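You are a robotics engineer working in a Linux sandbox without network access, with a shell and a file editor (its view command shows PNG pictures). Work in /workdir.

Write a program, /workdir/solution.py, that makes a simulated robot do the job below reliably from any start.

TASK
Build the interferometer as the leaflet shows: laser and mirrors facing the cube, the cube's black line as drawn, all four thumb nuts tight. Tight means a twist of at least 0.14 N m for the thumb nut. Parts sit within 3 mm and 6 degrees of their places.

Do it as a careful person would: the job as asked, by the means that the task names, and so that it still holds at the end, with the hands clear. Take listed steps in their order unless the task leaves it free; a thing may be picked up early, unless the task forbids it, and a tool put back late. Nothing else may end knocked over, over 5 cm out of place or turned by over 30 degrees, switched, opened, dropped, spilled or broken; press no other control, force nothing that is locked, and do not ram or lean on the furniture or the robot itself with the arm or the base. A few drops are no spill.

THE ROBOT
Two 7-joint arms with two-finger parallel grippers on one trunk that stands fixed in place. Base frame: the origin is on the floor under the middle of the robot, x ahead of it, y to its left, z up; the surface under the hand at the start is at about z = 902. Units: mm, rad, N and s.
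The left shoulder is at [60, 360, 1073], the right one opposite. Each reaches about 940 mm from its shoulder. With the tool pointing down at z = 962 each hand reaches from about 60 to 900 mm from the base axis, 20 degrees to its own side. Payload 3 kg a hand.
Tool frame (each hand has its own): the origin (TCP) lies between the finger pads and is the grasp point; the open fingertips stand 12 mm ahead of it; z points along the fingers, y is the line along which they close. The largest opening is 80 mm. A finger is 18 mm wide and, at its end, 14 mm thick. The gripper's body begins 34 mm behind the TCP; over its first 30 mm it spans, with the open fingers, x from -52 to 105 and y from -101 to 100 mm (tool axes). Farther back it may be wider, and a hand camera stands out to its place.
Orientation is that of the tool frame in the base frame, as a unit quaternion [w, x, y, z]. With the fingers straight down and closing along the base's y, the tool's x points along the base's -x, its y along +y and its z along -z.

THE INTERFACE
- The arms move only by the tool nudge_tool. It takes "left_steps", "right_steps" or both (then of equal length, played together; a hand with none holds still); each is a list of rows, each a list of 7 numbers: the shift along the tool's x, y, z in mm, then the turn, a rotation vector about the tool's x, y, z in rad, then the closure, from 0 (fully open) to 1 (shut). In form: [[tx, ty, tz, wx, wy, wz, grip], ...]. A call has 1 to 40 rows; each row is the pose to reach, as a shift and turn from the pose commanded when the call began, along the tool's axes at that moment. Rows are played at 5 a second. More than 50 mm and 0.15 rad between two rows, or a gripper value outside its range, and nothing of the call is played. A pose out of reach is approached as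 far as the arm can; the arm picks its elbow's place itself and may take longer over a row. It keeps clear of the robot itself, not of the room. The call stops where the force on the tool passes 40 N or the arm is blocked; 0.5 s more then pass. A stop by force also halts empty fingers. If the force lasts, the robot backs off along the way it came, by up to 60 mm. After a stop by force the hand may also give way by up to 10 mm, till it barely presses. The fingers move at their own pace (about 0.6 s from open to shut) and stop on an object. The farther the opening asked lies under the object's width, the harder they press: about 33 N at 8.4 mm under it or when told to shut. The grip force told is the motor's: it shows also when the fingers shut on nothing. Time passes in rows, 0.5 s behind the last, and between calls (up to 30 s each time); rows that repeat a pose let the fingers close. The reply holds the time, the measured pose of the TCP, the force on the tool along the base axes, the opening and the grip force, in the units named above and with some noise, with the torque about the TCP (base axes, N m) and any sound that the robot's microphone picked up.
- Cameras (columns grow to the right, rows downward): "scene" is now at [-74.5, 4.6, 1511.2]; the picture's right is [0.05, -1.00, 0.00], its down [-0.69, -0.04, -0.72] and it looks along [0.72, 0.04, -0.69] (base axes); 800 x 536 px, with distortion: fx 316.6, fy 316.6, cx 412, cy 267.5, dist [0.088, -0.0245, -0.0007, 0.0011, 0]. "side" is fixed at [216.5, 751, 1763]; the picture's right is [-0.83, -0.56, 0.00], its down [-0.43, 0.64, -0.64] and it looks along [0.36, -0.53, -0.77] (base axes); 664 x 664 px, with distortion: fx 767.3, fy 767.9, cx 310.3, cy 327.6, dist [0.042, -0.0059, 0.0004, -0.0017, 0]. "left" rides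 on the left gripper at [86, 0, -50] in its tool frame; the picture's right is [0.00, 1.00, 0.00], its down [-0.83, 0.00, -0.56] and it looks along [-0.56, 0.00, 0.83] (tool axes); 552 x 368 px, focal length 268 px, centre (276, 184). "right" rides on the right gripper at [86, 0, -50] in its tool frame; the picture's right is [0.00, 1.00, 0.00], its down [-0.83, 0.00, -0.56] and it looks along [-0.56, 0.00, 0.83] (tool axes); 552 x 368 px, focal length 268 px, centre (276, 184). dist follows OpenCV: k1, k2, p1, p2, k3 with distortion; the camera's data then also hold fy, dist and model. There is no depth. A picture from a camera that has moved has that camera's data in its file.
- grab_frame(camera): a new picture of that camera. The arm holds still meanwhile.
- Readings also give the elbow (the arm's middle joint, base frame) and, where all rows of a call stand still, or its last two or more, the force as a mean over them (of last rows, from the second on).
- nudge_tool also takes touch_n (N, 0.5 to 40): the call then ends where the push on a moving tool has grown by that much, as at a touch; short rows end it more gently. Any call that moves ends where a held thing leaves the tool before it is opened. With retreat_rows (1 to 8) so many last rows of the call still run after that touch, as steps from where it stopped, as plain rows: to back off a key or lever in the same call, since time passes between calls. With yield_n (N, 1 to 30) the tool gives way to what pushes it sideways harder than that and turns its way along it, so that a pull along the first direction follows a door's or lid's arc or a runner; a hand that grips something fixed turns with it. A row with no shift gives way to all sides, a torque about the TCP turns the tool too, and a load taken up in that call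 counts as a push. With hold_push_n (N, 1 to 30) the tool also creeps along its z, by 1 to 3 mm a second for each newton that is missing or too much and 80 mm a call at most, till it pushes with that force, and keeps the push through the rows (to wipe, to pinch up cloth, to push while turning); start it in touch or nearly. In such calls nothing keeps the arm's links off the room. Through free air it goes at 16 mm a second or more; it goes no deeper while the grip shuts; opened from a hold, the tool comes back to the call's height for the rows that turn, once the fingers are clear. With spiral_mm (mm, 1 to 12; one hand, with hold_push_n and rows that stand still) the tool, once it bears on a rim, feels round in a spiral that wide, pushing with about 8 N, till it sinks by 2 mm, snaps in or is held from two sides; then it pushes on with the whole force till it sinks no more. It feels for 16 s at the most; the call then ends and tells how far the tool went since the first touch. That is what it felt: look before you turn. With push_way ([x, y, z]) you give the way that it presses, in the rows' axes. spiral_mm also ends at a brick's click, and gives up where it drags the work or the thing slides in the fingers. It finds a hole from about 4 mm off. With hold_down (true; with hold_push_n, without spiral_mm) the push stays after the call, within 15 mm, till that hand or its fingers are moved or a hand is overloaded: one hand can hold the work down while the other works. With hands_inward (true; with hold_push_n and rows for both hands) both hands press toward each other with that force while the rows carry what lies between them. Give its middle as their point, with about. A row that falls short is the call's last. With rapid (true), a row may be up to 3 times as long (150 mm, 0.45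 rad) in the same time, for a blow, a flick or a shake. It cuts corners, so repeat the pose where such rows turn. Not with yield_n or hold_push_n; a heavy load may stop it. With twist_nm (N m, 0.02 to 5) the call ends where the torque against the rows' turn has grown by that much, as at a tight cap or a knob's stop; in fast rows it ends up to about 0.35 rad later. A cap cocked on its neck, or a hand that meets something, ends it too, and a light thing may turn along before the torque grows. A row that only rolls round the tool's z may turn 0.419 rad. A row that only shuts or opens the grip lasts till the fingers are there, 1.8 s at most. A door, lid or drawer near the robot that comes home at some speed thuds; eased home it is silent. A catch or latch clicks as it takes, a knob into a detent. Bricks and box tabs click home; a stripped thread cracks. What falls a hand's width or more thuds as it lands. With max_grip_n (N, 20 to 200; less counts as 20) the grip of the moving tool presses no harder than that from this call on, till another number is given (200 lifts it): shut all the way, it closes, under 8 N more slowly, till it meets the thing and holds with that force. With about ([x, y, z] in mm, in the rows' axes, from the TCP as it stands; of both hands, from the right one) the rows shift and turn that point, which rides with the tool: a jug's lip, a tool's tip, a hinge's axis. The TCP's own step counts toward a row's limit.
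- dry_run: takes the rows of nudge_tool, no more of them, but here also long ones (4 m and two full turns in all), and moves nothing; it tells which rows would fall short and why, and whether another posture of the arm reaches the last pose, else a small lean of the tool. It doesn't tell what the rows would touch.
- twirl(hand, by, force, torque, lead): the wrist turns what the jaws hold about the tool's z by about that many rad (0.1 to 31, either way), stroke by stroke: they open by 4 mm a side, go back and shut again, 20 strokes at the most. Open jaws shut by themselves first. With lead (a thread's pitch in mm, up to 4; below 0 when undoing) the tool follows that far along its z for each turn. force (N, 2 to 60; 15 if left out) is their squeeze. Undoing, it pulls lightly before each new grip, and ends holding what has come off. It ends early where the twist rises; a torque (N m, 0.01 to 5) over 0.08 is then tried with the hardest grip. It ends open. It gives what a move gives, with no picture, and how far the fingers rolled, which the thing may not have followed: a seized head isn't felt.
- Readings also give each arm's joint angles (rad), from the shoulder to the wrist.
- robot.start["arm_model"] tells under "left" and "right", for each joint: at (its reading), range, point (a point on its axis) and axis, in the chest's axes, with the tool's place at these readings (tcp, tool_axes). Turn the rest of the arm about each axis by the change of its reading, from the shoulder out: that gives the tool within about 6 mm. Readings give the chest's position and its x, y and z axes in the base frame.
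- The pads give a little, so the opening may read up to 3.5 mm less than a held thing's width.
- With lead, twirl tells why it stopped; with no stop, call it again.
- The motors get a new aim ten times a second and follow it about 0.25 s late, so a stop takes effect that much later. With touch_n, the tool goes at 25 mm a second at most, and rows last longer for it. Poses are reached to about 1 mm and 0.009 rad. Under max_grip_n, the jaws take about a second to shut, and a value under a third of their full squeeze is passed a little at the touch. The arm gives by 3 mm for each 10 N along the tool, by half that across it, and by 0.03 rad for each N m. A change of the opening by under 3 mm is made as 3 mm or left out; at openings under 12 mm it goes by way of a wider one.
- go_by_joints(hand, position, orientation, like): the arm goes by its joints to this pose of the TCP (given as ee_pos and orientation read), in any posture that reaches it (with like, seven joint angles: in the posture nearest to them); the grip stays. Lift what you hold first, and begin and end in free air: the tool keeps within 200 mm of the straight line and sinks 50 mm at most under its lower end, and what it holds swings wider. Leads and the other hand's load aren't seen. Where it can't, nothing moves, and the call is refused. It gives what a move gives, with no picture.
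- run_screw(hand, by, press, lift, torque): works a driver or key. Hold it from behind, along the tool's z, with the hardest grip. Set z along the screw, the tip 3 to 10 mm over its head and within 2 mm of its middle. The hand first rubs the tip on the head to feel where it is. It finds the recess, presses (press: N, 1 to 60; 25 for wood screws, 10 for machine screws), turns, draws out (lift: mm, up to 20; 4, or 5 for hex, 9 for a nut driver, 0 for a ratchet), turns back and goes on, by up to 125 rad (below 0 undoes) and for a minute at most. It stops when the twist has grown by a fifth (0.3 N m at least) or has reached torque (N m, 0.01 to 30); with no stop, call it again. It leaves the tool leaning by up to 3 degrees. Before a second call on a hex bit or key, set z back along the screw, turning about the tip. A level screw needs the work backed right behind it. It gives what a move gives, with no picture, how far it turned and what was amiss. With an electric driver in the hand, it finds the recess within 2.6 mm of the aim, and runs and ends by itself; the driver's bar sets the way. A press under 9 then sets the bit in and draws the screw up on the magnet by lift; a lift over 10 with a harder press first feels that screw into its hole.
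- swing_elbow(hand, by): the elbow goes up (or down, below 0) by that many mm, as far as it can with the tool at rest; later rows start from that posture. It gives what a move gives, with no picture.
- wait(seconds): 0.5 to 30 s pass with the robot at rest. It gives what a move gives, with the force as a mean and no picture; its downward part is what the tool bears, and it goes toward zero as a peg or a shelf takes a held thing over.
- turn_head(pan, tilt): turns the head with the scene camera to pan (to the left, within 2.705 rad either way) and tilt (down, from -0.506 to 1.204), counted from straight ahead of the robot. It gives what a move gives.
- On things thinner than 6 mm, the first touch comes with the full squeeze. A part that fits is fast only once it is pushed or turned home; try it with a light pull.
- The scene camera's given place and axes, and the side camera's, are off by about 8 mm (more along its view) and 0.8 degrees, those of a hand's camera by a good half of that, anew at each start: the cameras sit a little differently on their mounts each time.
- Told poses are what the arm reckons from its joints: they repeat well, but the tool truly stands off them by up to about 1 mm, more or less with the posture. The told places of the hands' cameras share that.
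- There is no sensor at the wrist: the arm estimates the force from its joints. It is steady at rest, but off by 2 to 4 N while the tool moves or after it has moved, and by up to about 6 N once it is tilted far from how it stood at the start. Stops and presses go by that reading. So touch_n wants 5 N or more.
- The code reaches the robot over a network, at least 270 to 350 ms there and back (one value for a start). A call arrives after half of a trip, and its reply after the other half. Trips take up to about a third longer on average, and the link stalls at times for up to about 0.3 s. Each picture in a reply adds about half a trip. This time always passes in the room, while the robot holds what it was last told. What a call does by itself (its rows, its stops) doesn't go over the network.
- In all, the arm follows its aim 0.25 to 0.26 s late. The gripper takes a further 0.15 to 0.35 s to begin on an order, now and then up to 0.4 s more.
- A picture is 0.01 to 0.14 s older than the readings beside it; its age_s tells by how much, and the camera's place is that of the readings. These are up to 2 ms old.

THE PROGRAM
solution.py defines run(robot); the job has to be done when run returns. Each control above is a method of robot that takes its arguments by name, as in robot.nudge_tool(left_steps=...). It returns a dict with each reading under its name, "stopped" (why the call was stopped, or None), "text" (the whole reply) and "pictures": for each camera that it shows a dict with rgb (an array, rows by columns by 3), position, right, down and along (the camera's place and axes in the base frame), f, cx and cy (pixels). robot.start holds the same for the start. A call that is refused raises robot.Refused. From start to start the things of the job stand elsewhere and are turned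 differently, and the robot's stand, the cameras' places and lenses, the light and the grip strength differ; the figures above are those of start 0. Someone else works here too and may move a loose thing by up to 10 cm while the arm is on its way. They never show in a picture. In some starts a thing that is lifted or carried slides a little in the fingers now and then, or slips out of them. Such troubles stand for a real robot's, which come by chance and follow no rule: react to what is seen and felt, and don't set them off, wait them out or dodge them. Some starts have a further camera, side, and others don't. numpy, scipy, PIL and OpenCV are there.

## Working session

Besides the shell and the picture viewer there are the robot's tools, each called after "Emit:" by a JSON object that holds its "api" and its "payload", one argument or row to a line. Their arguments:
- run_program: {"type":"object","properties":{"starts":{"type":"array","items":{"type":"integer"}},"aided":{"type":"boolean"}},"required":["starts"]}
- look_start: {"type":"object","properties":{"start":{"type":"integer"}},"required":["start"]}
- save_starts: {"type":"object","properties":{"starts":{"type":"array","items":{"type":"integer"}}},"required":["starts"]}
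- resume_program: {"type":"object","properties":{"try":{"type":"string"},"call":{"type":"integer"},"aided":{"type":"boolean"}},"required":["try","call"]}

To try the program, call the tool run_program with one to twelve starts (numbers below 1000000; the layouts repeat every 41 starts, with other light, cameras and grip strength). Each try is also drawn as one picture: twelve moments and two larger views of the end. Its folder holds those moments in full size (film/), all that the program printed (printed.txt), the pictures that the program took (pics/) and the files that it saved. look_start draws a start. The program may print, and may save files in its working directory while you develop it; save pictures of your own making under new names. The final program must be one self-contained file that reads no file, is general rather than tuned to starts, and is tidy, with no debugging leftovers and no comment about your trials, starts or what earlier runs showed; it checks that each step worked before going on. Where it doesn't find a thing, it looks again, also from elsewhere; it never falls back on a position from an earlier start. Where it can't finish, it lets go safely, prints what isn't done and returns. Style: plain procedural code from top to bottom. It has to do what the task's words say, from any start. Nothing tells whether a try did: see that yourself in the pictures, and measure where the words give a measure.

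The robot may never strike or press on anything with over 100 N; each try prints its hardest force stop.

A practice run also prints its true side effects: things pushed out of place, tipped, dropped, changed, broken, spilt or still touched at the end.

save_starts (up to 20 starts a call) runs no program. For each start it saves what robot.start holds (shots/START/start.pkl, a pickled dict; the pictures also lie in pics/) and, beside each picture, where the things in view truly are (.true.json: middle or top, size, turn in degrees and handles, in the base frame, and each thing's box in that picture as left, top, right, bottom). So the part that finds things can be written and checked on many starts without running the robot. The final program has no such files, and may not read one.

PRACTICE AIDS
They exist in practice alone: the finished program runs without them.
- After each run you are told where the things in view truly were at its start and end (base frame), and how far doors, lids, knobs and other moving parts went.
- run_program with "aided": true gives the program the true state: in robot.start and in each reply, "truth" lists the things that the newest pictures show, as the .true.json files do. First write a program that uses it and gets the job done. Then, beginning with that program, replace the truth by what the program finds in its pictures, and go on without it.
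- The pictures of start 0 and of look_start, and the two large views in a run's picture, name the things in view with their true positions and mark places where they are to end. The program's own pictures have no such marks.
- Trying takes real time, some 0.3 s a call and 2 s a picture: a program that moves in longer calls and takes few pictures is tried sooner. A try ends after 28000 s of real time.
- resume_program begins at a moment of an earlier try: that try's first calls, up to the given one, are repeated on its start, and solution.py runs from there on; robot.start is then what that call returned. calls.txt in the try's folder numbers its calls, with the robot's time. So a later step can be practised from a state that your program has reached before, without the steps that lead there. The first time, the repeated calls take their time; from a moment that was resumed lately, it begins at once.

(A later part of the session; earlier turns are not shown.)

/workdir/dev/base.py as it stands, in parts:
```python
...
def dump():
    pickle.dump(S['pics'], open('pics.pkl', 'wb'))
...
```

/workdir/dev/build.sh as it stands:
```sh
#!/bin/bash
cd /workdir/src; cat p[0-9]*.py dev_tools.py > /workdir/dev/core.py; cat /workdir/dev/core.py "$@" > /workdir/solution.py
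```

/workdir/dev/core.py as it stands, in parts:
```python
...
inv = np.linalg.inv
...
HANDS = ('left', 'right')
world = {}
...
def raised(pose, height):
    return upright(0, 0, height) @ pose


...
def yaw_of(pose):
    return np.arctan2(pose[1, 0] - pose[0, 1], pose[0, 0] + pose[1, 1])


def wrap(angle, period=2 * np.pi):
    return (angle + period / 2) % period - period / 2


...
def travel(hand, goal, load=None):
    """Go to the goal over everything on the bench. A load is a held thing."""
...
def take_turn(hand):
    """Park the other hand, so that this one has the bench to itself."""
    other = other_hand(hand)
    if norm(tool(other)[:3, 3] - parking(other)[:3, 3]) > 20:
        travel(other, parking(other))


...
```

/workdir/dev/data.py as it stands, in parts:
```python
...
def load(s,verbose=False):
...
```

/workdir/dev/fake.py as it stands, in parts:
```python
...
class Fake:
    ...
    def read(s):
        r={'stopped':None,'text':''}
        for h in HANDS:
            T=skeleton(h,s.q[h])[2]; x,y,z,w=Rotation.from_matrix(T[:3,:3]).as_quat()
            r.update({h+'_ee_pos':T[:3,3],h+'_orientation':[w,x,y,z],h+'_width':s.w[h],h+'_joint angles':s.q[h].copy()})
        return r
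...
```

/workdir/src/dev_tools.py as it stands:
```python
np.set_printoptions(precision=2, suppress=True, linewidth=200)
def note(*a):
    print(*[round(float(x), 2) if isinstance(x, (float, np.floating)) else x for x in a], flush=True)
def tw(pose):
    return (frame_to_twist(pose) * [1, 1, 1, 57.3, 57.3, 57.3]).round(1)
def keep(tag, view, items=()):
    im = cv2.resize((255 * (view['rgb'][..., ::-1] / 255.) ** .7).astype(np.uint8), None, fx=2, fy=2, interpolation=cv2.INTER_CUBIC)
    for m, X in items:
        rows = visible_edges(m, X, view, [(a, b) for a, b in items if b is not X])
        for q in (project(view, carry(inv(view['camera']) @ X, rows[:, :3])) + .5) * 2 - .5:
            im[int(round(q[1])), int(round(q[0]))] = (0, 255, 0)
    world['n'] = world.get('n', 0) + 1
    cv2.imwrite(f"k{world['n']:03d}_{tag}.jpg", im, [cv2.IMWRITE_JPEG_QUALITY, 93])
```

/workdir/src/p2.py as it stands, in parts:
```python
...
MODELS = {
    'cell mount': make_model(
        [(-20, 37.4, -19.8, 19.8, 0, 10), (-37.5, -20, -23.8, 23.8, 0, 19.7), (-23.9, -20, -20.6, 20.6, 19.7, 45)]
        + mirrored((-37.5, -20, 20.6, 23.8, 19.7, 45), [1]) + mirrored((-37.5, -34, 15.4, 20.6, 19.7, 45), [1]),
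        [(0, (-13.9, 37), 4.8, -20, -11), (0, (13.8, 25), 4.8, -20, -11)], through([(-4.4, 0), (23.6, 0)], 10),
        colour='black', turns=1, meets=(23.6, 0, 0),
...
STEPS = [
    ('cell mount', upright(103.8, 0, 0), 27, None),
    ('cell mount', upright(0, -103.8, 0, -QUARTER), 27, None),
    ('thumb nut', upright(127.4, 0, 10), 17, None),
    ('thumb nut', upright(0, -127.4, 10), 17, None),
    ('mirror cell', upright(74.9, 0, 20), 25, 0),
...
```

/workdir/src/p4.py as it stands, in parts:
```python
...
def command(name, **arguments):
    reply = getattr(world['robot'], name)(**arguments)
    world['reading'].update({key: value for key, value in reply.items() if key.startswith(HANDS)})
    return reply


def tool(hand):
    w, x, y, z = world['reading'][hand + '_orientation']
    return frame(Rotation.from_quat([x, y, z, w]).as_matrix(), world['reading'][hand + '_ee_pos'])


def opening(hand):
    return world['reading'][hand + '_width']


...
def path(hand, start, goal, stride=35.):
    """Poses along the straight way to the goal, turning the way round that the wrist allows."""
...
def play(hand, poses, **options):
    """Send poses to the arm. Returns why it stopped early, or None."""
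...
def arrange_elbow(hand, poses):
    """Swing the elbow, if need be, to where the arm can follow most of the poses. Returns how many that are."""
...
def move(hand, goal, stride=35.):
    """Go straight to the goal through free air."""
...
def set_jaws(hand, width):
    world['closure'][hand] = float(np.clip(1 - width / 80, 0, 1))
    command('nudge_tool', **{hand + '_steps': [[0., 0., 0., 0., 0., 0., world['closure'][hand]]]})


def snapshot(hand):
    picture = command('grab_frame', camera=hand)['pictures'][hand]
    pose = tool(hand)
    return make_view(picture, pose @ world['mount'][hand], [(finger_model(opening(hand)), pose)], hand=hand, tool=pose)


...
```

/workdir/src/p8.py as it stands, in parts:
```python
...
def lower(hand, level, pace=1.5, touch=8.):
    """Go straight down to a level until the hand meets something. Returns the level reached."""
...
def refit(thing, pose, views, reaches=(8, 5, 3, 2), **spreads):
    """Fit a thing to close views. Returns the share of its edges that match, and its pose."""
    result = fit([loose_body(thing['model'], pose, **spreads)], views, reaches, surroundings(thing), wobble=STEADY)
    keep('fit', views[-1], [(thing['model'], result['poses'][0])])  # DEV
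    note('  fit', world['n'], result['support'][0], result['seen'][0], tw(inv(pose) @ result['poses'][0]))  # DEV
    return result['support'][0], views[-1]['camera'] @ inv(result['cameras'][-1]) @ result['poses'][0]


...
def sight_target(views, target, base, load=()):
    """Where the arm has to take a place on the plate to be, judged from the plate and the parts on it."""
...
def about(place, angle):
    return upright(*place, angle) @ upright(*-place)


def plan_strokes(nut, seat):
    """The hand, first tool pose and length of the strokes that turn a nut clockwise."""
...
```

```bash
cd /workdir; cat src/p8.py; cat src/tail_exp.py
```

```text
# Looking round

PLATE_LOOKS = [((10, 25), 330, 0, -.4), ((10, 25), 280, -1.1, -.2), ((20, 25), 290, .8, -.1), ((0, 0), 210, -.4, .15),
               ((-10, 40), 200, -1.7, -.4)]
BENCH_LOOKS = [(-220, 130), (-220, 400), (-30, 430), (-10, 260), (170, 290), (170, 450)]


def set_up(robot):
    start = robot.start
    world.update({'robot': robot, 'reading': dict(start), 'arm model': start['arm_model'], 'arms': {}, 'mount': {}, 'rack': None, 'carrying': None,
                  'chest': frame(np.transpose(start['chest axes']), start['chest position']), 'closure': dict.fromkeys(HANDS, 0.),
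                  'things': [dict(kind=kind, model=MODELS[kind], pose=None, held=None, step=None) for kind, *_ in STEPS]})
    for hand in HANDS:
        places, axes, pose = skeleton(hand, np.array(start[hand + '_joint angles']))
        low, high = start['arm_model'][hand]['range'][6]
        world['arms'][hand] = (places[0], -np.sign(pose[:3, 2] @ axes[6]) * (low + high) / 2, (high - low) / 2)
        world['mount'][hand] = inv(tool(hand)) @ told_camera(start['pictures'][hand])


def find_plate():
    picture = world['robot'].start['pictures']['scene']
    score, world['plate'] = guess_plate([make_view(picture, told_camera(picture))], upright(620, 0, 912), 260)
    world['leaflet'] = world['plate'] @ BEHIND_PLATE
    for thing in world['things']:
        thing['last place'] = world['plate'][:3, 3]


def calibrate(hand):
    views = []
    for (x, y), distance, yaw, pitch in PLATE_LOOKS:
        views += look(hand, carry(world['plate'], [x, y, 0]), distance, side_of(hand) * yaw, pitch)
    if hand == HANDS[0]:
        world['plate'] = guess_plate(views, world['plate'], 48)[1]
    support = fit_plate(hand, views)
    note('plate', hand, support, tw(world['plate']))  # DEV
    return views


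def survey(hand):
    views = []
    for x, y in BENCH_LOOKS:
        place = carry(world['plate'], [x, 25 + side_of(hand) * y, 0])
        views += look(hand, place, 290, -.5 * azimuth(hand, place), -.3)
    return views


def look_for(thing):
    """Search for a lost thing round its last place, with one hand and then with the other, and then everywhere."""
    views, place = [], thing['last place']
    for hand in sorted(HANDS, key=lambda hand: norm(place - world['arms'][hand][0])):
        for distance, yaw in ((240, -1.2), (240, 1.2), (330, 0)):
            views += look(hand, place, distance, yaw)
        identify(views, place)
        if thing['pose'] is not None:
            return
    identify(views + survey('left') + survey('right'), place)


# Taking and placing

def lower(hand, level, pace=1.5, touch=8.):
    """Go straight down to a level until the hand meets something. Returns the level reached."""
    way = level - tool(hand)[2, 3]
    stopped = shift(hand, np.linspace(0, way * UP, int(abs(way) / pace) + 2)[1:], touch_n=touch)
    if stopped: note('   lower', stopped[:170], tool(hand)[2, 3] - level, world['reading'][hand + '_ft_force'])  # DEV
    reached = tool(hand)[2, 3]
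    if not stopped and reached > level + 1.2:
        shift(hand, [(reached - level) * UP])
    return reached


def settle(hand, goal, point):
    """Bring a point that rides with the tool more exactly over its place than a single move does."""
    play(hand, path(hand, tool(hand), goal))
    for attempt in range(15):
        miss = carry(goal - tool(hand), point) * [1, 1, 0]
        miss *= abs(miss) > .2
        if not miss.any():
            break
        shift(hand, [2 * np.sign(miss), .7 * miss, .7 * miss])


def refit(thing, pose, views, reaches=(8, 5, 3, 2), **spreads):
    """Fit a thing to close views. Returns the share of its edges that match, and its pose."""
    result = fit([loose_body(thing['model'], pose, **spreads)], views, reaches, surroundings(thing), wobble=STEADY)
    keep('fit', views[-1], [(thing['model'], result['poses'][0])])  # DEV
    note('  fit', world['n'], result['support'][0], result['seen'][0], tw(inv(pose) @ result['poses'][0]))  # DEV
    return result['support'][0], views[-1]['camera'] @ inv(result['cameras'][-1]) @ result['poses'][0]


def lose(thing, place):
    thing.update({'pose': None, 'held': None, 'step': None, 'last place': np.r_[place[:2], world['plate'][2, 3]]})
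    raise RuntimeError(f'the {thing["kind"]} is not where it should be')


def fit_held(thing, view, pivot, spreads):
    """Fit a held thing to a view from its own hand. Returns the share of its edges that match, and its pose in the tool."""
    result = fit([(thing['model'], view['tool'] @ thing['held'], pivot, np.array(spreads))], [view], (10, 6, 4, 3, 2),
                 surroundings(thing), wobble=FIXED)
    held = inv(view['tool']) @ result['poses'][0]
    note('  held', opening(view['hand']), result['support'][0], result['seen'][0], tw(held @ inv(thing['held'])))  # DEV
    return result['support'][0], held


def take(plan):
    """Pick a thing up and measure how it sits in the fingers."""
    hand, thing, hold = plan['hand'], plan['thing'], plan['hold']
    take_turn(hand)
    if world['closure'][hand] > 0:
        set_jaws(hand, 80)
    grasp = plan['start'] @ hold
    travel(hand, raised(grasp, max(60, world['plate'][2, 3] + 85 - grasp[2, 3])))
    arrange_elbow(hand, path(hand, tool(hand), grasp))
    views = [snapshot(hand)]
    support, pose = refit(thing, plan['start'], views, (10, 6, 4, 3, 2), rise=.7)
    if support < .55:
        lose(thing, grasp[:3, 3])
    grasp, gap = pose @ hold, min(plan['width'] + OPEN_TO_TAKE, 80)
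    set_jaws(hand, gap)
    play(hand, [raised(grasp, tool(hand)[2, 3] - grasp[2, 3] - 5)])
    if lower(hand, grasp[2, 3], 3.) > grasp[2, 3] + 2:
        lose(thing, grasp[:3, 3])
    support, pose = refit(thing, pose, views + [snapshot(hand)], (5, 3, 2, 2), rise=1.)
    set_jaws(hand, 0)
    if not -4 < opening(hand) - plan['width'] < 2:
        set_jaws(hand, gap)
        lose(thing, grasp[:3, 3])
    thing.update(pose=None, held=twist_to_frame(frame_to_twist(inv(tool(hand)) @ pose @ hold) * [1, 0, 1, 0, 1, 0]) @ inv(hold))
    world['carrying'] = plan
    view = snapshot(hand)
    level = view['tool'] @ frame(turn([0, np.arctan2(view['tool'][2, 0], view['tool'][2, 2]), 0]))
    thing['held'] = fit_held(thing, view, level, [.8, .4, .15, .007, .015, .007])[1]
    keep('held', view, [(thing['model'], view['tool'] @ thing['held'])])  # DEV
    move(hand, raised(tool(hand), 25), 12.)


def check_hold(hand, thing):
    """Take a picture of the held thing and follow it if it has slid in the fingers. Returns the view."""
    view = snapshot(hand)
    support, held = fit_held(thing, view, view['tool'], [.4, .3, .4, .007, .015, .007])
    change = frame_to_twist(held @ inv(thing['held']))
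    if support < .5 or norm(change[:3]) > .8 or norm(change[3:]) > .03:
        support, held = fit_held(thing, view, view['tool'], [4, .3, 4, .01, .15, .01])
        keep('slid', view, [(thing['model'], view['tool'] @ held)])  # DEV
        note('  SLID', world['n'])  # DEV
    if support < .4:
        raise RuntimeError(f'the {thing["kind"]} has shifted in the fingers')
    thing['held'] = held
    return view


def sight_target(views, target, base, load=()):
    """Where the arm has to take a place on the plate to be, judged from the plate and the parts on it."""
    placed = [thing for thing in world['things'] if thing['step'] is not None]
    bodies = [(PLATE, world['plate'], world['plate'], FIXED)] + [loose_body(thing['model'], thing['pose'], .4, .1, .003) for thing in placed]
    views = [dict(view, screens=view['screens'] + [(thing['model'], view['tool'] @ thing['held']) for thing in load]) for view in views]
    result = fit(bodies, views, (6, 4, 3, 2), wobble=STEADY, mount=spread(.8, .8, .002, .002))
    error = views[-1]['camera'] @ inv(result['cameras'][-1])
    t0 = target  # DEV
    for thing, pose in zip(placed, result['poses'][1:]):
        if thing['step'] == base:
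            target = pose @ inv(thing['pose']) @ target
    keep('above', views[-1], [(b[0], error @ p) for b, p in zip(bodies, result['poses'])] + [(t['model'], views[-1]['tool'] @ t['held']) for t in load])  # DEV
    note('  target', world['n'], result['support'][0], result['seen'][0], (error @ t0 - t0)[:3, 3], tw(inv(t0) @ target))  # DEV
    return error @ target


def insert(plan, depth, base):
    """Lower the held thing into its place. Returns that place as the arm reckons it, and the gap left under the thing."""
    hand, thing = plan['hand'], plan['thing']
    travel(hand, raised(plan['end'], depth + 45) @ inv(thing['held']), thing)
    arrange_elbow(hand, path(hand, tool(hand), plan['end'] @ inv(thing['held'])))
    views = [check_hold(hand, thing)]
    play(hand, path(hand, tool(hand), raised(plan['end'], depth + 7) @ inv(thing['held']), 12.))
    views.append(check_hold(hand, thing))
    target = sight_target(views, plan['end'], base, [thing])
    goal = target @ inv(thing['held'])
    settle(hand, raised(goal, depth + 3), carry(thing['held'], thing['model'].get('meets', [0, 0, 0])))
    gap = lower(hand, goal[2, 3] - 3) - goal[2, 3]
    if gap > thing['model'].get('thread', 0) + 2.5:
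        before = tool(hand)  # DEV
        reply = command('nudge_tool', **{hand + '_steps': [[0.] * 6 + [1.]] * 2}, hold_push_n=8., spiral_mm=3., push_way=(-tool(hand)[2, :3]).tolist())
        note('  SPIRAL', gap, reply['stopped'], reply['text'].split('head pan')[-1][20:], (inv(before) @ tool(hand))[:3, 3], tw(inv(target) @ tool(hand) @ thing['held']))  # DEV
        gap = lower(hand, goal[2, 3] - 3) - goal[2, 3]
    note('  gap', gap, world['reading'][hand + '_ft_force'])  # DEV
    return target, gap


def let_go(plan, pose):
    """Open the fingers, rise, and look where the thing stands. Returns its pose."""
    hand, thing = plan['hand'], plan['thing']
    set_jaws(hand, plan['width'] + OPEN_TO_LEAVE)
    thing.update(pose=pose, held=None)
    world['carrying'] = None
    move(hand, raised(tool(hand), 60), 15.)
    set_jaws(hand, 80)
    support, thing['pose'] = refit(thing, pose, [snapshot(hand)], rise=1.)
    if support < .5:
        lose(thing, pose[:3, 3])
    return thing['pose']


def set_down(plan):
    hand, thing = plan['hand'], plan['thing']
    travel(hand, raised(plan['end'], 20) @ inv(thing['held']), thing)
    lower(hand, (plan['end'] @ inv(thing['held']))[2, 3] - 3)
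    let_go(plan, plan['end'])


def put(plan, number):
    """Put the held thing into its place on the plate and check that it sits there."""
    thing, (_, _, depth, base) = plan['thing'], STEPS[number]
    thread = thing['model'].get('thread', 0)
    for _ in range(3):
        target, gap = insert(plan, depth, base)
        if gap < thread + 2.5:
            break
        move(plan['hand'], raised(tool(plan['hand']), depth + 15 - gap), 12.)
    else:
        raise RuntimeError(f'the {thing["kind"]} does not go into its place')
    miss = frame_to_twist(inv(raised(target, thread)) @ let_go(plan, raised(target, thread)))
    if norm(miss[:3]) > 2.5 or norm(miss[3:5 if thread else 6]) > .07:
        raise RuntimeError(f'the {thing["kind"]} does not sit right')
    thing.update(pose=raised(plan['end'], thread), step=number)


# Screwing the nuts

def about(place, angle):
    return upright(*place, angle) @ upright(*-place)


def plan_strokes(nut, seat):
    """The hand, first tool pose and length of the strokes that turn a nut clockwise."""
    maps, step = height_maps(nut), .1
    best = (0, None, None, 0)
    for hand, tilt in itertools.product(HANDS, np.arange(-.5, .51, .1)):
        hold = tool_pose([0, 0, 19], 0, [0, tilt, 0]) @ upright(0, 0, -3)
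        poses = np.array([seat @ upright(0, 0, 0, -step * k) @ hold for k in range(90)])
        roll, room = posture(hand, poses)
        free = (room > 3) & (posture(hand, raised(poses, 60))[1] > 0) & (clearance(maps, poses, hand_points(34)) >= 3)
        for first in range(63):
            length = step * (np.append(free[first:first + 25], False).argmin() - 1)
            score = length - 3 * abs(tilt) - .05 * abs(roll[first] + length / 2) + .001 * room[first]
            if length > .3 and score + 9 > best[0]:
                best = (score + 9, hand, poses[first], length)
    return best[1:]


def screw(nut, seat):
    hand, start, length = plan_strokes(nut, seat)
    note('  strokes', hand, length, np.degrees(np.arccos(-start[2, 2])))  # DEV
    take_turn(hand)
    travel(hand, raised(start, 50))
    arrange_elbow(hand, [start] + [about(seat[:3, 3], -angle) @ start for angle in np.arange(0, length, .2)])
    error = sight_target([snapshot(hand)], seat, None) @ inv(seat)
    start, stud = error @ start, (error @ seat)[:3, 3]
    set_jaws(hand, 32)
    play(hand, [raised(start, 45)])
    lower(hand, start[2, 3], 3.)
    log = []  # DEV
    for stroke in range(int(50 / length) + 1):
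        play(hand, path(hand, tool(hand), start))
        set_jaws(hand, 0)
        here = tool(hand)
        stopped = play(hand, [raised(about(stud, -length * k) @ here, -k) for k in np.linspace(0, 1, int(length / .12) + 2)[1:]], twist_nm=.1)
        log.append([wrap(yaw_of(inv(tool(hand)) @ here)), opening(hand), world['reading'][hand + '_wrist_torque'][2], *world['reading'][hand + '_ft_force']])  # DEV
        if stopped:
            note(stopped)  # DEV
            set_jaws(hand, 32)
            play(hand, path(hand, tool(hand), start))
            set_jaws(hand, 0)
            here = tool(hand)
            T = [world['reading'][hand + '_wrist_torque'][2]]
            for k in range(25):
                play(hand, [about(stud, -.02) @ tool(hand)])
                T.append(world['reading'][hand + '_wrist_torque'][2])
                if abs(T[-1] - T[0]) > .3: break
            note('  torque', np.array(T), yaw_of(inv(tool(hand)) @ here))
            set_jaws(hand, 32)
            break
        set_jaws(hand, 32)
    note(np.array(log).T.round(2))  # DEV
    move(hand, raised(tool(hand), 60), 15.)
    set_jaws(hand, 80)
    refit(nut, error @ seat, [snapshot(hand)], shift=.2, rise=3.)
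    nut.update(pose=seat, tight=True)


# The job

def recover():
    """After a mishap, set down what is still held and bring the hands up."""
    plan = world['carrying']
    if plan and opening(plan['hand']) > plan['width'] - 4:
        set_down(plan_set_down(plan))
    elif plan:
        world['carrying'] = None
        plan['thing'].update({'held': None, 'last place': np.r_[tool(plan['hand'])[:2, 3], world['plate'][2, 3]]})
    for hand in HANDS:
        height = tool(hand)[2, 3] - world['plate'][2, 3]
        if height < 100:
            move(hand, raised(tool(hand), 105 - height), 15.)


def work_on(number):
    """Do the next thing that a step of the leaflet needs. Returns whether the step is done."""
    kind, place = STEPS[number][:2]
    for thing in world['things']:
        if thing['step'] == number:
            if kind == 'thumb nut' and not thing.get('tight'):
                screw(thing, world['plate'] @ place)
            return True
    for thing in world['things']:
        if thing['pose'] is None:
            look_for(thing)
            note('  looked for', thing['kind'], thing['pose'] is not None and (thing.get('score'), tw(inv(world['plate']) @ thing['pose'])))  # DEV
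    loose = [thing for thing in world['things'] if thing['kind'] == kind and thing['step'] is None and thing['pose'] is not None]
    plan = min((plan_move(thing, world['plate'] @ place) for thing in loose), key=lambda plan: plan['cost'], default=None)
    if plan is None or plan['cost'] == np.inf:
        raise RuntimeError(f'no {kind} can be taken')
    note(number, kind, plan['hand'], plan['final'], plan['cost'], plan['width'], plan['hold'][:3, 3], 'tilts', np.degrees([np.arccos(-(plan[k] @ plan['hold'])[2, 2]) for k in ('start', 'end')]).round())  # DEV
    take(plan)
    if plan['final']:
        put(plan, number)
    else:
        set_down(plan)
    return False


def do_step(number):
    troubled = False
    for _ in range(8):
        try:
            if troubled:
                recover()
            troubled = False
            if work_on(number):
                return True
        except (RuntimeError, world['robot'].Refused) as trouble:
            print(f'Step {number + 1}: {trouble}')
            troubled = True
    return False


def run(robot):
    set_up(robot)
    find_plate()
    for hand in HANDS:
        move(hand, parking(hand))
    views = []
    for hand in HANDS:
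        views += calibrate(hand) + survey(hand)
    for view in views:
        view['camera'] = view['tool'] @ world['mount'][view['hand']]
    fit_leaflet(views)
    identify(views)
    for number in range(len(STEPS)):
        if not do_step(number):
            print('NOT DONE', number)
            break
    for hand in HANDS:
        travel(hand, parking(hand))


def run(robot):
    set_up(robot); find_plate()
    for hand in HANDS: move(hand, parking(hand))
    hand='left'; rng=np.random.default_rng(0)
    def raw(*ds,**kw):
        T=tool(hand); R=T[:3,:3].T
        command('nudge_tool',left_steps=[[*(R@d[:3]),*(R@d[3:]),0.] for d in np.array(ds,float)],**kw)
        d=np.array(ds[-1]); return np.r_[(tool(hand)-T)[:3,3]-d[:3],(frame_to_twist(frame(tool(hand)[:3,:3]@R))[3:]-d[3:])*1000]
    for g in (tool_pose([600,50,1100],0.),tool_pose([550,100,1100],.8,(.5,-.3,0))):
        for tag,d,kw in (('pure',[0,0,-4,0,0,0],{}),('pure touch',[0,0,-4,0,0,0],dict(touch_n=10)),('lat .3',[.3,0,-4,0,0,0],{}),('lat .05',[.05,.05,-4,0,0,0],{}),('rot',[0,0,-4,.003,0,0],{}),('rot.5',[0,0,-4,.0005,0,0],{}),('x4',[4,0,0,0,0,0],{})):
            move(hand,g)
            E=np.array([raw(d,**kw) for k in range(12)]); print(tag,np.sqrt((E**2).mean(0)),E[:,0],E[:,1])
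```

View /workdir/runs/016_start0/film.png

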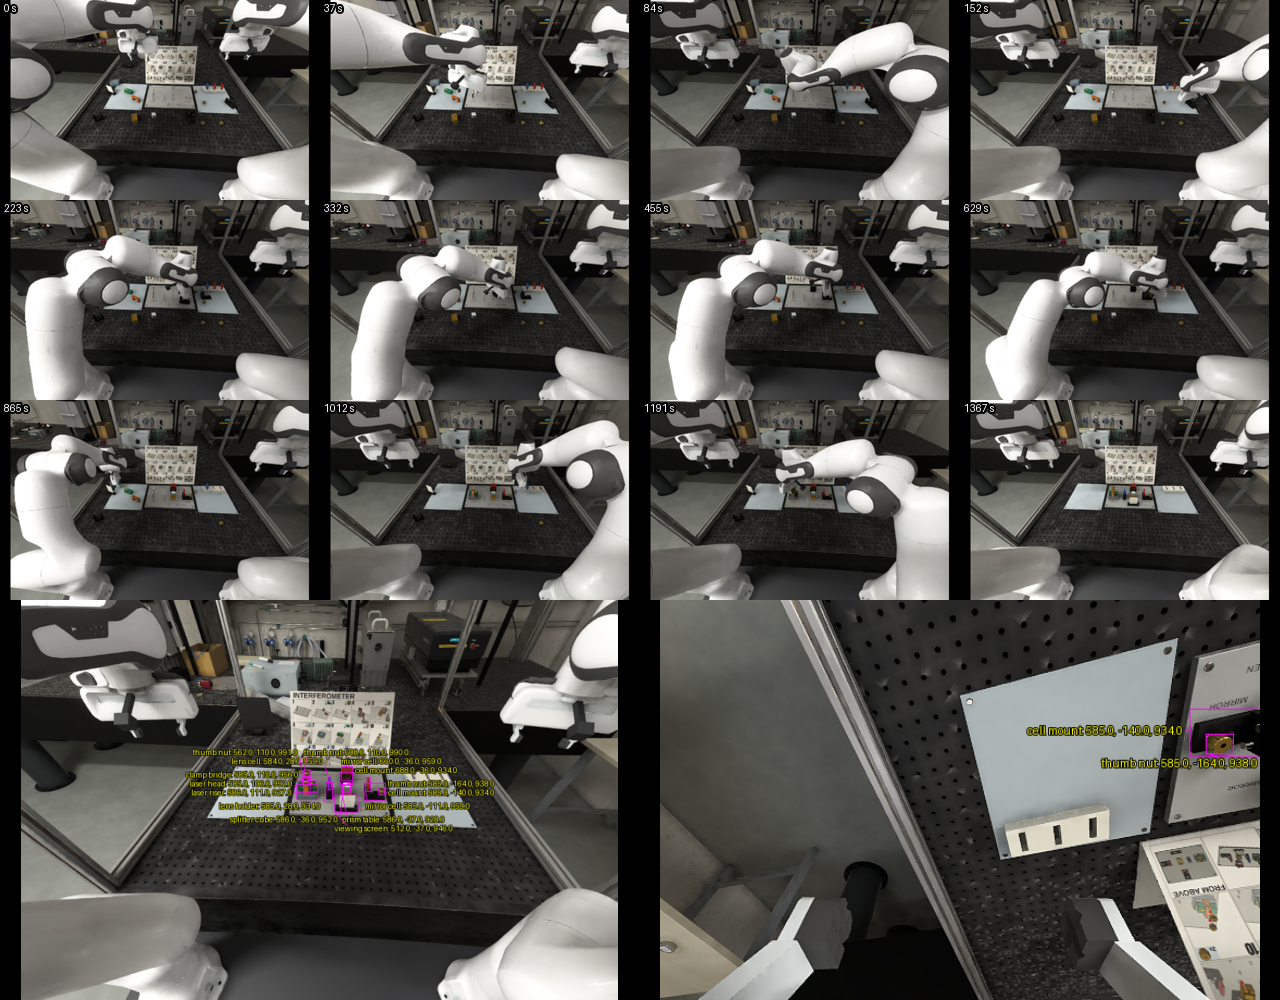

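```bash
cd /workdir; cat runs/016_start0/printed.txt | cut -c1-260 | head -150
```

```text
plate left 0.97 [584.8 -37.1 911.7   0.   -0.   -0.1]
plate right 0.96 [584.7 -37.4 912.4   0.    0.    0.1]
rack 0.85 0.55
0 cell mount right True 0.65 48 [-28.5   0.   17. ] tilts [1. 0.]
  fit 1 0.86 366.0 [-0.3 -0.6 -0.3 -0.4  0.3 -0.1]
  fit 2 0.81 607.0 [-0.  -0.2  0.4 -0.1 -0.1  0. ]
  held 47.9 0.7 211.0 [ 0.1  0.3 -0.  -0.1  0.3  0. ]
Step 1: the right hand did not arrive (stopped in row 13 (right hand): the held thing left the tool; the commanded pose is now the measured one)
  looked for cell mount (np.float64(0.8311529520625262), array([  23.4, -247.6,  -11.7,    0.2,    0.1,  -88.6]))
0 cell mount left True 0.66 48 [-28.5   0.   17. ] tilts [1. 0.]
  fit 4 0.76 322.0 [-0.1 -1.3  0.1 -0.7 -0.4  0.3]
  fit 5 0.73 449.0 [ 0.1  0.2 -0.2  0.1 -0.1  0. ]
  held 47.9 0.55 100.0 [ 0.1 -0.1 -0.  -0.1  0.1  0. ]
Step 1: the left hand did not arrive (stopped in row 15 (left hand): the held thing left the tool; the commanded pose is now the measured one)
  looked for cell mount (np.float64(0.8804855195602568), array([-43.2, -81.5,  -1.6,   0.1,   0.2, -97.5]))
0 cell mount left True 0.7 48 [-28.5   0.   39. ] tilts [0. 0.]
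  fit 7 0.81 293.0 [-0.1  0.2  0.5  0.1  0.  -0.3]
  fit 8 0.78 529.0 [-0.  -0.1  0.2 -0.   0.   0. ]
  held 47.9 0.72 197.0 [-0.  -0.1  0.1  0.  -0.1  0. ]
Step 1: the left hand did not arrive (stopped in row 9 (left hand): the held thing left the tool; the commanded pose is now the measured one)
  looked for cell mount (np.float64(0.8621699491961394), array([ 36.3, -41.9,  -1.5,  -0.2,   0.1, -51.9]))
0 cell mount left True 0.63 48 [-28.5   0.   17. ] tilts [0. 0.]
  fit 10 0.82 284.0 [-0.1  0.6  0.3  0.2  0.2 -0.2]
  fit 11 0.79 380.0 [-0.3 -0.1  0.4 -0.1  0.   0. ]
  held 47.9 0.67 68.0 [-0.3 -0.  -0.  -0.1 -0.   0.1]
  held 47.9 0.7 93.0 [-0.3 -0.1 -0.1 -0.1 -0.4  0.1]
  held 47.9 0.74 93.0 [-0.1 -0.   0.1 -0.1  0.1  0.1]
  target 13 0.95 384.0 [ 0.38  0.17 -0.5 ] [ 0. -0.  0.  0.  0.  0.]
  gap -0.24 [-0.3, 0.5, -0.3]
  fit 14 0.77 288.0 [ 0.3  0.4 -0.2  0.2 -0.3 -0.4]
1 cell mount right True 0.74 48 [-28.5   0.   17. ] tilts [0. 0.]
  fit 15 0.82 364.0 [-0.1 -0.4  0.4  0.  -0.4  0.1]
  fit 16 0.79 603.0 [-0.1 -0.   0.2 -0.   0.1 -0.1]
  held 47.9 0.76 214.0 [-0.1  0.4 -0.1  0.1  0.1  0.3]
  held 47.9 0.72 215.0 [ 0.1 -0.  -0.1  0.1 -0.4  0. ]
  held 47.7 0.28 217.0 [ 0.3 -0.2  0.2  0.  -1.3 -0.2]
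  held 47.7 0.29 216.0 [-0.  -0.  -0.8  0.1 -4.   0.1]
  SLID 18
Step 2: the cell mount has shifted in the fingers
   lower stopped in row 4 (right hand): the force on the tool changed by as much as was asked; the commanded pose now lies on the row's line, as far along as the tool got 31.82 [-1.8, 2.2, 1.3]
  fit 19 0.82 366.0 [-3.6  1.  -1.5  0.5  0.2  0.4]
1 cell mount left True 0.59 48 [-28.5   0.   17. ] tilts [1. 0.]
  fit 20 0.8 322.0 [-0.4  0.3 -0.1 -0.6 -0.2 -0. ]
  fit 21 0.74 440.0 [ 0.  -0.2  0.1 -0.1 -0.   0.1]
  held 47.9 0.55 94.0 [-1.   0.1 -0.  -0.1 -0.6  0.1]
  held 47.9 0.59 94.0 [ 0.1  0.  -0.2  0.1  0.6 -0.1]
  held 47.9 0.71 94.0 [-0.2  0.  -0.3 -0.   0.1 -0. ]
  target 23 0.99 355.0 [ 0.26  0.75 -0.66] [ 0. -0.  0.  0.  0.  0.]
  gap 0.33 [-0.3, 1.2, 1.2]
  fit 24 0.85 285.0 [ 0.8 -0.   0.3  0.1 -0.9 -0.5]
2 thumb nut right True 0.62 22 [-0.  0. 23.] tilts [2. 0.]
  fit 25 0.81 121.0 [-0.   0.2 -0.4  0.8  0.1 -2.9]
  fit 26 0.69 248.0 [ 0.4  0.3 -0.1  0.4 -0.7  4.9]
  held 20.7 0.53 97.0 [-0.4  0.3  0.  -0.1 -0.4 -0. ]
  held 20.7 0.6 97.0 [-0.1  0.2  0.2 -0.  -0.  -0. ]
  held 20.7 0.74 98.0 [-0.1  0.   0.2  0.   0.2  0. ]
  target 28 0.98 293.0 [ 0.09  0.21 -0.09] [ 0.  0. -0.  0.  0.  0.]
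   lower stopped in row 15 (right hand): the force on the tool changed by as much as was asked; the commanded pose now lies on the row's line, as far along as the tool got 7.58 [1.1, 1.6, 0.6]
  gap 4.58 [1.1, 1.6, 0.6]
  fit 29 0.83 122.0 [-0.8  0.2  0.3  0.3 -0.9  0. ]
  strokes right 1.7 0.05
  target 30 1.0 181.0 [ 0.44 -0.38 -0.45] [-0.  0. -0.  0.  0.  0.]
stopped in row 6 (right hand): the torque grew by the amount asked; the commanded pose is now the measured one
  torque [ 0.    0.   -0.06 -0.02 -0.06 -0.03 -0.04 -0.08 -0.09 -0.06  0.03  0.05  0.07  0.07  0.09  0.04  0.1   0.05  0.08  0.11  0.09  0.08  0.06  0.08  0.03  0.05] -0.5
[[-0.44]
 [21.3 ]
 [ 0.06]
 [-0.6 ]
 [-0.4 ]
 [ 0.8 ]]
  fit 31 0.76 123.0 [-0.   0.   5.3 -0.4 -1.4 -1.4]
3 thumb nut left True 0.59 22 [-0.  0. 23.] tilts [2. 0.]
  fit 32 0.84 120.0 [ 0.2 -1.  -0.3 -1.7 -1.  -0.9]
  fit 33 0.77 247.0 [ 0.6  0.7 -0.6  0.4 -0.8  2.7]
  held 21.1 0.81 99.0 [0.1 0.  0.  0.1 0.  0. ]
  held 21.1 0.8 99.0 [-0.2  0.1  0.1  0.   0.2  0. ]
  held 21.1 0.76 100.0 [-0.2  0.   0.1  0.   0.1  0. ]
  target 35 0.98 222.0 [ 0.11  0.37 -1.05] [ 0.  0. -0.  0.  0.  0.]
   lower stopped in row 15 (left hand): the force on the tool changed by as much as was asked; the commanded pose now lies on the row's line, as far along as the tool got 8.37 [1.0, 0.3, -0.3]
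  gap 5.37 [1.0, 0.3, -0.3]
  fit 36 0.82 122.0 [-0.2  0.1 -0.3 -0.  -0.7  0.1]
  strokes left 1.7 0.05
  target 37 1.0 114.0 [0.17 0.27 0.06] [ 0.  0. -0.  0.  0.  0.]
stopped in row 3 (left hand): the torque grew by the amount asked; the commanded pose is now the measured one
  torque [ 0.08  0.11  0.01 -0.09  0.    0.06 -0.02 -0.01  0.   -0.02  0.04  0.01  0.09  0.08  0.07  0.08  0.11  0.04  0.01  0.02 -0.06 -0.02 -0.05  0.1   0.08  0.07] -0.5
[[-1.7  -1.7  -0.11]
 [21.1  21.3  21.3 ]
 [-0.01  0.07  0.08]
 [-1.7  -3.4   0.2 ]
 [ 7.2  10.4   0.7 ]
 [ 2.    3.    0.8 ]]
  fit 38 0.77 123.0 [ 0.1  0.   3.2 -1.   0.3 -0. ]
4 mirror cell right True 0.32 9 [ 0.  0. 47.] tilts [1. 0.]
  fit 39 0.9 86.0 [ 0.9 -0.9 -0.  -1.5 -1.1  0.2]
  fit 40 0.83 174.0 [ 0.1 -0.7  0.3 -0.4 -0.1 -0. ]
  held 8.6 0.84 57.0 [ 0.3  0.3  0.  -0.1  0.1  0.1]
  held 8.6 0.81 76.0 [-0.2 -0.  -0.1  0.  -0.1  0. ]
  held 8.6 0.73 76.0 [ 0.1  0.  -0.  -0.1  0.   0. ]
  target 42 0.99 663.0 [ 0.2   0.23 -0.17] [-0.1 -0.4 -0.   0.   0.   0. ]
  gap 0.0 [-0.1, 2.1, 1.2]
  fit 43 0.83 78.0 [-1.  -1.   0.3 -0.8  0.8  0.7]
5 mirror cell right True 0.35 9 [ 0.  0. 47.] tilts [1. 0.]
  fit 44 0.95 86.0 [ 0.9 -0.7 -0.  -1.7 -1.1  0.4]
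  fit 45 0.84 172.0 [-0.8 -0.3  0.  -0.3  0.9 -0.1]
  held 8.6 0.76 56.0 [-0.2  0.2 -0.  -0.1 -0.1  0.1]
  held 8.6 0.86 76.0 [-0.1  0.1  0.  -0.1 -0.1  0. ]
  held 8.6 0.69 76.0 [ 0.   0.  -0.  -0.1 -0.   0. ]
  target 47 0.98 441.0 [ 0.4   0.55 -0.09] [-0.2  0.1 -0.  -0.  -0.   0. ]
  gap -0.53 [-1.0, 2.1, 0.5]
  fit 48 0.8 78.0 [-0.4 -1.4  0.  -0.6  0.2 -0.4]
6 prism table left True 2.18 33 [ 0.   24.83 24.38] tilts [37. 37.]
  fit 49 0.96 214.0 [-0.7 -0.4 -0.5  0.2 -0.3 -0.4]
  fit 50 0.93 443.0 [ 0.2  0.4  0.4 -0.1 -0.   0.2]
  held 32.7 0.9 219.0 [ 0.   0.1  0.1 -0.1 -0.2  0.1]
  held 32.7 0.9 219.0 [-0.  -0.1  0.2 -0.1  0.4 -0.1]
  held 32.7 0.95 219.0 [-0.1 -0.   0.  -0.1 -0.2 -0. ]
  target 52 0.99 234.0 [ 0.59  0.33 -0.6 ] [-0.  0.  0. -0. -0.  0.]
   lower stopped in row 11 (left hand): the force on the tool changed by as much as was asked; the commanded pose now lies on the row's line, as far along as the tool got 2.65 [0.4, 1.0, 1.8]
  gap -0.35 [0.4, 1.0, 1.8]
  fit 53 0.91 214.0 [-0.1 -0.5 -0.5 -0.3 -0.4 -0.2]
7 splitter cube left True 0.48 25 [-0.  0. 24.] tilts [0. 0.]
  fit 54 1.0 116.0 [-1.  -0.2  0.8  0.3 -0.2  0.1]
  fit 55 0.97 232.0 [-0.1 -0.1 -0.2 -0.2  0.6 -0.2]
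  held 24.5 0.93 96.0 [ 0.2 -0.1 -0.  -0.1  0.   0.1]
  held 24.5 0.97 96.0 [-0.1 -0.1  0.   0.1  0.1  0.1]
  held 24.5 0.98 96.0 [-0.1  0.1  0.  -0.  -0.1  0.1]
  target 57 0.99 263.0 [ 0.55  0.31 -1.03] [ 0.4  0.5 -0.1 -0.  -0.1 -0.4]
   lower stopped in row 6 (left hand): the force on the tool changed by as much as was asked; the commanded pose now lies on the row's line, as far along as the tool got 9.33 [0.7, 0.6, 1.1]
  SPIRAL 6.33 stopped in row 2 (left hand): it sank and bears again, or is held from two sides; the commanded pose is now the measured one 8]
stopped in row 2 (left hand): it sank and bears again, or is held from two sides; the commanded pose is now the measured one [ 2.49 -0.03  4.66] [-2.5  0.2  1.6 -0.2  0.4  0.2]
   lower stopped in row 4 (left hand): the force on the tool changed by as much as was asked; the commanded pose now lies on the row's line, as far along as the tool got 4.63 [-1.9, 0.0, 0.1]
  gap 1.63 [-1.9, 0.0, 0.1]
  fit 58 0.97 98.0 [-1.2  0.6  0.8  0.5 -0.6  0.6]
8 laser riser left True 0.8 59 [-31.   0.  17.] tilts [2. 0.]
  fit 59 0.98 357.0 [-0.4  0.2  1.   0.4 -0.1  0. ]
  fit 60 0.91 698.0 [-0.   0.1 -0.5 -0.   0.1 -0. ]
  held 58.9 0.85 327.0 [ 0.  -0.  -0.  -0.2  0.   0. ]
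  held 58.9 0.86 327.0 [-0.  -0.  -0.  -0.  -0.   0.1]
  held 58.9 0.83 327.0 [-0.  0.  0. -0. -0. -0.]
  target 62 0.98 251.0 [ 0.71  0.98 -1.15] [ 0. -0.  0. -0. -0.  0.]
  gap 0.24 [0.0, 0.2, 0.0]
  fit 63 0.83 338.0 [ 0.1 -0.9 -0.  -0.3  0.2 -0. ]
9 laser head left True 0.76 28 [27.  0. 29.] tilts [1. 0.]
  fit 64 0.91 146.0 [ 0.2 -0.2 -0.5 -1.1 -0.2 -0.5]
  fit 65 0.86 301.0 [ 0.1  0.1 -0.   0.7 -0.2  0.3]
  held 27.6 0.78 142.0 [-0.1 -0.2 -0.  -0.3  0.1  0.1]
  held 27.6 0.82 142.0 [ 0.  -0.1 -0.  -0.1  0.2 -0.1]
  held 27.6 0.79 144.0 [ 0.2 -0.  -0.1 -0.2  0.2  0.1]
  target 67 0.92 348.0 [ 0.8   0.58 -1.34] [-0.4  0.4 -0.   0.1  0.1 -0.3]
   lower stopped in row 8 (left hand): the force on the tool changed by as much as was asked; the commanded pose now lies on the row's line, as far along as the tool got 3.35 [0.3, -0.2, 1.2]
```

```bash
cd /workdir; cat >> src/dev_tools.py <<'EOF'
import pickle
def save_world(tag):
    w = {k: v for k, v in world.items() if k not in ('robot', 'things', 'reading', 'carrying')}
    w['things'] = [{k: v for k, v in t.items() if k != 'model'} for t in world['things']]
    pickle.dump(w, open(f"w{world.get('calls', 0):04d}_{tag}.pkl", 'wb'))
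def load_world(robot, path):
    w = pickle.load(open(path, 'rb'))
    for t in w['things']: t['model'] = MODELS[t['kind']]
    world.update(w, robot=robot, reading=dict(robot.start), carrying=None)
EOF
python - <<'EOF'
import re
p='src/p4.py'; s=open(p).read()
s=s.replace("""    reply = getattr(world['robot'], name)(**arguments)
""","""    world['calls'] = world.get('calls', 0) + 1  # DEV
    reply = getattr(world['robot'], name)(**arguments)
""")
open(p,'w').write(s)
p='src/p8.py'; s=open(p).read()
s=s.replace("""    kind, place = STEPS[number][:2]
""","""    kind, place = STEPS[number][:2]
    save_world(number)  # DEV
""")
open(p,'w').write(s)
EOF
cat > src/tail_exp.py <<'EOF'

def screw(nut, seat):
    hand, start, length = plan_strokes(nut, seat)
    note('  strokes', hand, length, np.degrees(np.arccos(-start[2, 2])))
    take_turn(hand)
    travel(hand, raised(start, 50))
    arrange_elbow(hand, [start] + [about(seat[:3, 3], -angle) @ start for angle in np.arange(0, length, .2)])
    error = sight_target([snapshot(hand)], seat, None) @ inv(seat)
    start, stud = error @ start, (error @ seat)[:3, 3]
    set_jaws(hand, 32)
    play(hand, [raised(start, 45)])
    lower(hand, start[2, 3], 3.)
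    log = []
    tq = lambda: world['reading'][hand + '_wrist_torque'][2]
    for stroke in range(int(45 / length) + 1):
        play(hand, path(hand, tool(hand), start))
        if nut['step'] == 3:
            here = tool(hand)
            r = command('twirl', hand=hand, by=length, lead=1., torque=.25)
            if stroke < 2 or r['stopped']: note(r['text'].split('head pan')[-1][18:], tw(inv(here) @ tool(hand)), opening(hand), tq(), [k for k in r if not k.startswith(HANDS)])
            if r['stopped']: break
            continue
        set_jaws(hand, 0)
        here = tool(hand)
        stopped = play(hand, [raised(about(stud, -length * k) @ here, -k * length / 6.28) for k in np.linspace(0, 1, int(length / .12) + 2)[1:]], twist_nm=.3)
        log.append([wrap(yaw_of(inv(tool(hand)) @ here)), tq(), *world['reading'][hand + '_ft_force']])
        if stopped:
            note(stopped)
            T = []
            for k in range(10):
                command('wait', seconds=1.); T.append(tq())
            note('  waits', np.array(T))
            set_jaws(hand, 32)
            play(hand, path(hand, tool(hand), start))
            set_jaws(hand, 0)
            here = tool(hand)
            T = [tq()]
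            for k in range(40):
                r = command('nudge_tool', **{hand + '_steps': [[0, 0, 0, 0, 0, .02, 1.]]})
                T.append(tq())
                extra = r['text'].split('head pan')[-1][22:].strip()
                if extra: note(k, extra)
            note('  torque', np.array(T), yaw_of(inv(tool(hand)) @ here))
            set_jaws(hand, 32)
            break
        set_jaws(hand, 32)
    note(stroke, np.array(log).T.round(2))
    move(hand, raised(tool(hand), 60), 15.)
    set_jaws(hand, 80)
    refit(nut, error @ seat, [snapshot(hand)], shift=.2, rise=3.)
    nut.update(pose=seat, tight=True)
del STEPS[4:]
_set_up = set_up
def set_up(robot):
    _set_up(robot)
    world['things'] = [dict(kind=k, model=MODELS[k], pose=None, held=None, step=None) for k in ['cell mount'] * 2 + ['thumb nut'] * 4 + ['mirror cell'] * 2 + [k for k in MODELS if k not in ('cell mount', 'thumb nut', 'mirror cell')]]
EOF
dev/build.sh tail_exp.py; sed -n 1,12p runs/016_start0/calls.txt
```

```text
1 2.9 s nudge_tool
2 4.8 s nudge_tool
3 9.6 s nudge_tool
4 9.9 s grab_frame
5 14.6 s nudge_tool
6 14.9 s grab_frame
7 20.3 s nudge_tool
8 20.7 s grab_frame
9 25.0 s nudge_tool
10 25.4 s grab_frame
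11 30.1 s nudge_tool
12 30.4 s grab_frame
```

Emit:
{"api": "run_program", "payload": {
  "starts": [1]
}}

```text
start 1: the program ran to its end; ended at 895 s after 323 calls; force stops 0; side effects: none; picture: runs/017_start1/film.png
truly, at the start (base frame, mm): cell mount middle [348.0, -391.0, 922.0], turned -115.0 degrees; cell mount middle [850.0, -517.0, 922.0], turned 13.0 degrees; mirror cell middle [741.0, -359.0, 933.0], turned -86.0 degrees; mirror cell middle [745.0, -414.0, 933.0], turned -86.0 degrees; lens cell middle [737.0, -305.0, 933.0], turned -86.0 degrees; lens holder middle [500.0, 113.0, 922.0], turned 12.0 degrees; prism table middle [677.0, 185.0, 918.0], turned 108.0 degrees; splitter cube middle [814.0, 350.0, 914.0], turned 88.0 degrees; viewing screen middle [833.0, 431.0, 934.0], turned 137.0 degrees; laser riser middle [614.0, 290.0, 917.0], turned -82.0 degrees; laser head middle [865.0, 221.0, 914.0], turned 54.0 degrees; clamp bridge middle [739.0, 281.0, 920.0], turned 37.0 degrees; thumb nut middle [471.0, -201.0, 910.0], turned 80.0 degrees; thumb nut middle [575.0, -426.0, 912.0], turned 170.0 degrees; thumb nut middle [424.0, -165.0, 910.0], turned -9.0 degrees; thumb nut middle [741.0, -556.0, 910.0], turned -131.0 degrees
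truly, at the end (base frame, mm): cell mount middle [635.0, -191.0, 934.0], turned -90.0 degrees; cell mount middle [738.0, -87.0, 934.0], turned 0.0 degrees; mirror cell middle [741.0, -359.0, 933.0], turned -86.0 degrees; mirror cell middle [745.0, -414.0, 933.0], turned -86.0 degrees; lens cell middle [737.0, -305.0, 933.0], turned -86.0 degrees; lens holder middle [500.0, 113.0, 922.0], turned 12.0 degrees; prism table middle [677.0, 185.0, 918.0], turned 108.0 degrees; splitter cube middle [814.0, 350.0, 914.0], turned 88.0 degrees; viewing screen middle [833.0, 431.0, 934.0], turned 137.0 degrees; laser riser middle [614.0, 290.0, 917.0], turned -82.0 degrees; laser head middle [865.0, 221.0, 914.0], turned 54.0 degrees; clamp bridge middle [739.0, 281.0, 920.0], turned 37.0 degrees; thumb nut middle [762.0, -87.0, 935.0], turned -175.0 degrees; thumb nut middle [635.0, -214.0, 932.0], turned 173.0 degrees; thumb nut middle [424.0, -165.0, 910.0], turned -9.0 degrees; thumb nut middle [741.0, -556.0, 910.0], turned -131.0 degrees
.5 [0.2, -1.8, -0.5]
  gap 5.5 [0.2, -1.8, -0.5]
  fit 15 0.85 121.0 [-0.3  0.4 -0.   0.3 -1.  -0. ]
  strokes right 1.7 0.05
  target 16 0.99 132.0 [-0.2   0.36 -0.79] [ 0.  0. -0. -0. -0.  0.]
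stopped in row 14 (right hand): the torque grew by the amount asked; the commanded pose is now the measured one
  waits [0.16 0.16 0.16 0.16 0.16 0.16 0.16 0.16 0.17 0.15]
0 ]
1 ]
2 ]
3 ]
4 ]
5 ]
6 ]
7 ]
8 ]
9 ]
10 ]
11 ]
12 ]
13 ]
14 ]
15 ]
16 ]
17 ]
18 ]
19 ]
20 ]
21 ]
22 ]
23 ]
24 ]
25 ]
26 ]
27 ]
28 ]
29 ]
30 ]
31 ]
32 ]
33 ]
34 ]
35 ]
36 ]
37 ]
38 ]
39 ]
  torque [ 0.12  0.11  0.12  0.09  0.03  0.07  0.06  0.01 -0.02 -0.03 -0.01  0.04  0.1   0.12  0.14  0.1   0.17  0.08  0.01 -0.06 -0.03  0.01  0.01  0.06  0.09  0.2   0.12  0.1  -0.12 -0.04  0.1   0.14  0.18
  0.06 -0.01 -0.1  -0.13 -0.26 -0.25 -0.04  0.03] -0.8
12 [[-1.7  -1.7  -1.69 -1.7  -1.7  -1.69 -1.7  -1.7  -1.7  -1.7  -1.69 -1.7  -1.52]
 [ 0.02 -0.12  0.15  0.08 -0.01  0.04  0.09  0.09 -0.11  0.26 -0.12  0.29  0.16]
 [-5.1  -4.5   0.1  -0.2  -4.2  -7.9  -4.    4.2  -0.2  -4.2  -5.5  -2.8   0.5 ]
 [-2.8  -1.6   0.7  -1.    1.9  -1.2   1.3   1.6  -2.3  -0.2   0.9   0.8  -2.5 ]
 [-0.8  -0.9  -0.2   0.1   1.8  -0.1  -0.2  -0.3   0.5   0.3   0.1   0.5  -0.4 ]]
  fit 17 0.74 123.0 [-0.   0.1  1.8 -0.5 -1.1  0.1]
3 thumb nut right True 0.59 22 [-0.  0. 23.] tilts [1. 0.]
  fit 18 0.8 120.0 [ 0.3  0.8 -0.3  0.4  0.  -6.6]
  fit 19 0.7 248.0 [ 0.5  0.1 -0.1  0.1 -0.9  4.4]
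  held 20.7 0.65 98.0 [-0.4 -0.1  0.1 -0.   0.1  0. ]
  held 20.7 0.7 98.0 [-0.1  0.   0.  -0.1 -0.4 -0. ]
  held 20.7 0.76 98.0 [-0.1 -0.   0.  -0.  -0.  -0. ]
  target 21 0.97 362.0 [ 0.55  0.53 -0.67] [ 0. -0. -0. -0. -0. -0.]
   lower stopped in row 15 (right hand): the force on the tool changed by as much as was asked; the commanded pose now lies on the row's line, as far along as the tool got 8.23 [0.3, -1.6, -0.7]
  gap 5.23 [0.3, -1.6, -0.7]
  fit 22 0.78 121.0 [-0.4 -0.3 -0.3 -0.4 -0.5  0. ]
  strokes right 1.7 0.05
  target 23 1.0 114.0 [ 0.55  0.7  -1.17] [ 0.  0. -0. -0. -0.  0.]
.749]
fingers rolled: 1.693
strokes: 2 [ 0.3 -0.4  0.3 -0.  -0.3 97.9] 34.3 0.03 ['stopped', 'text', 'time', 'chest position', 'chest axes', 'head pan, tilt', 'fingers rolled', 'strokes', 'pictures']
.749]
fingers rolled: 1.693
strokes: 2 [ 0.1 -0.3  0.4  0.  -0.4 97.8] 34.3 -0.15 ['stopped', 'text', 'time', 'chest position', 'chest axes', 'head pan, tilt', 'fingers rolled', 'strokes', 'pictures']
26 []
  fit 24 0.77 109.0 [-0.   0.  -0.5  0.1 -0.3  0. ]
```

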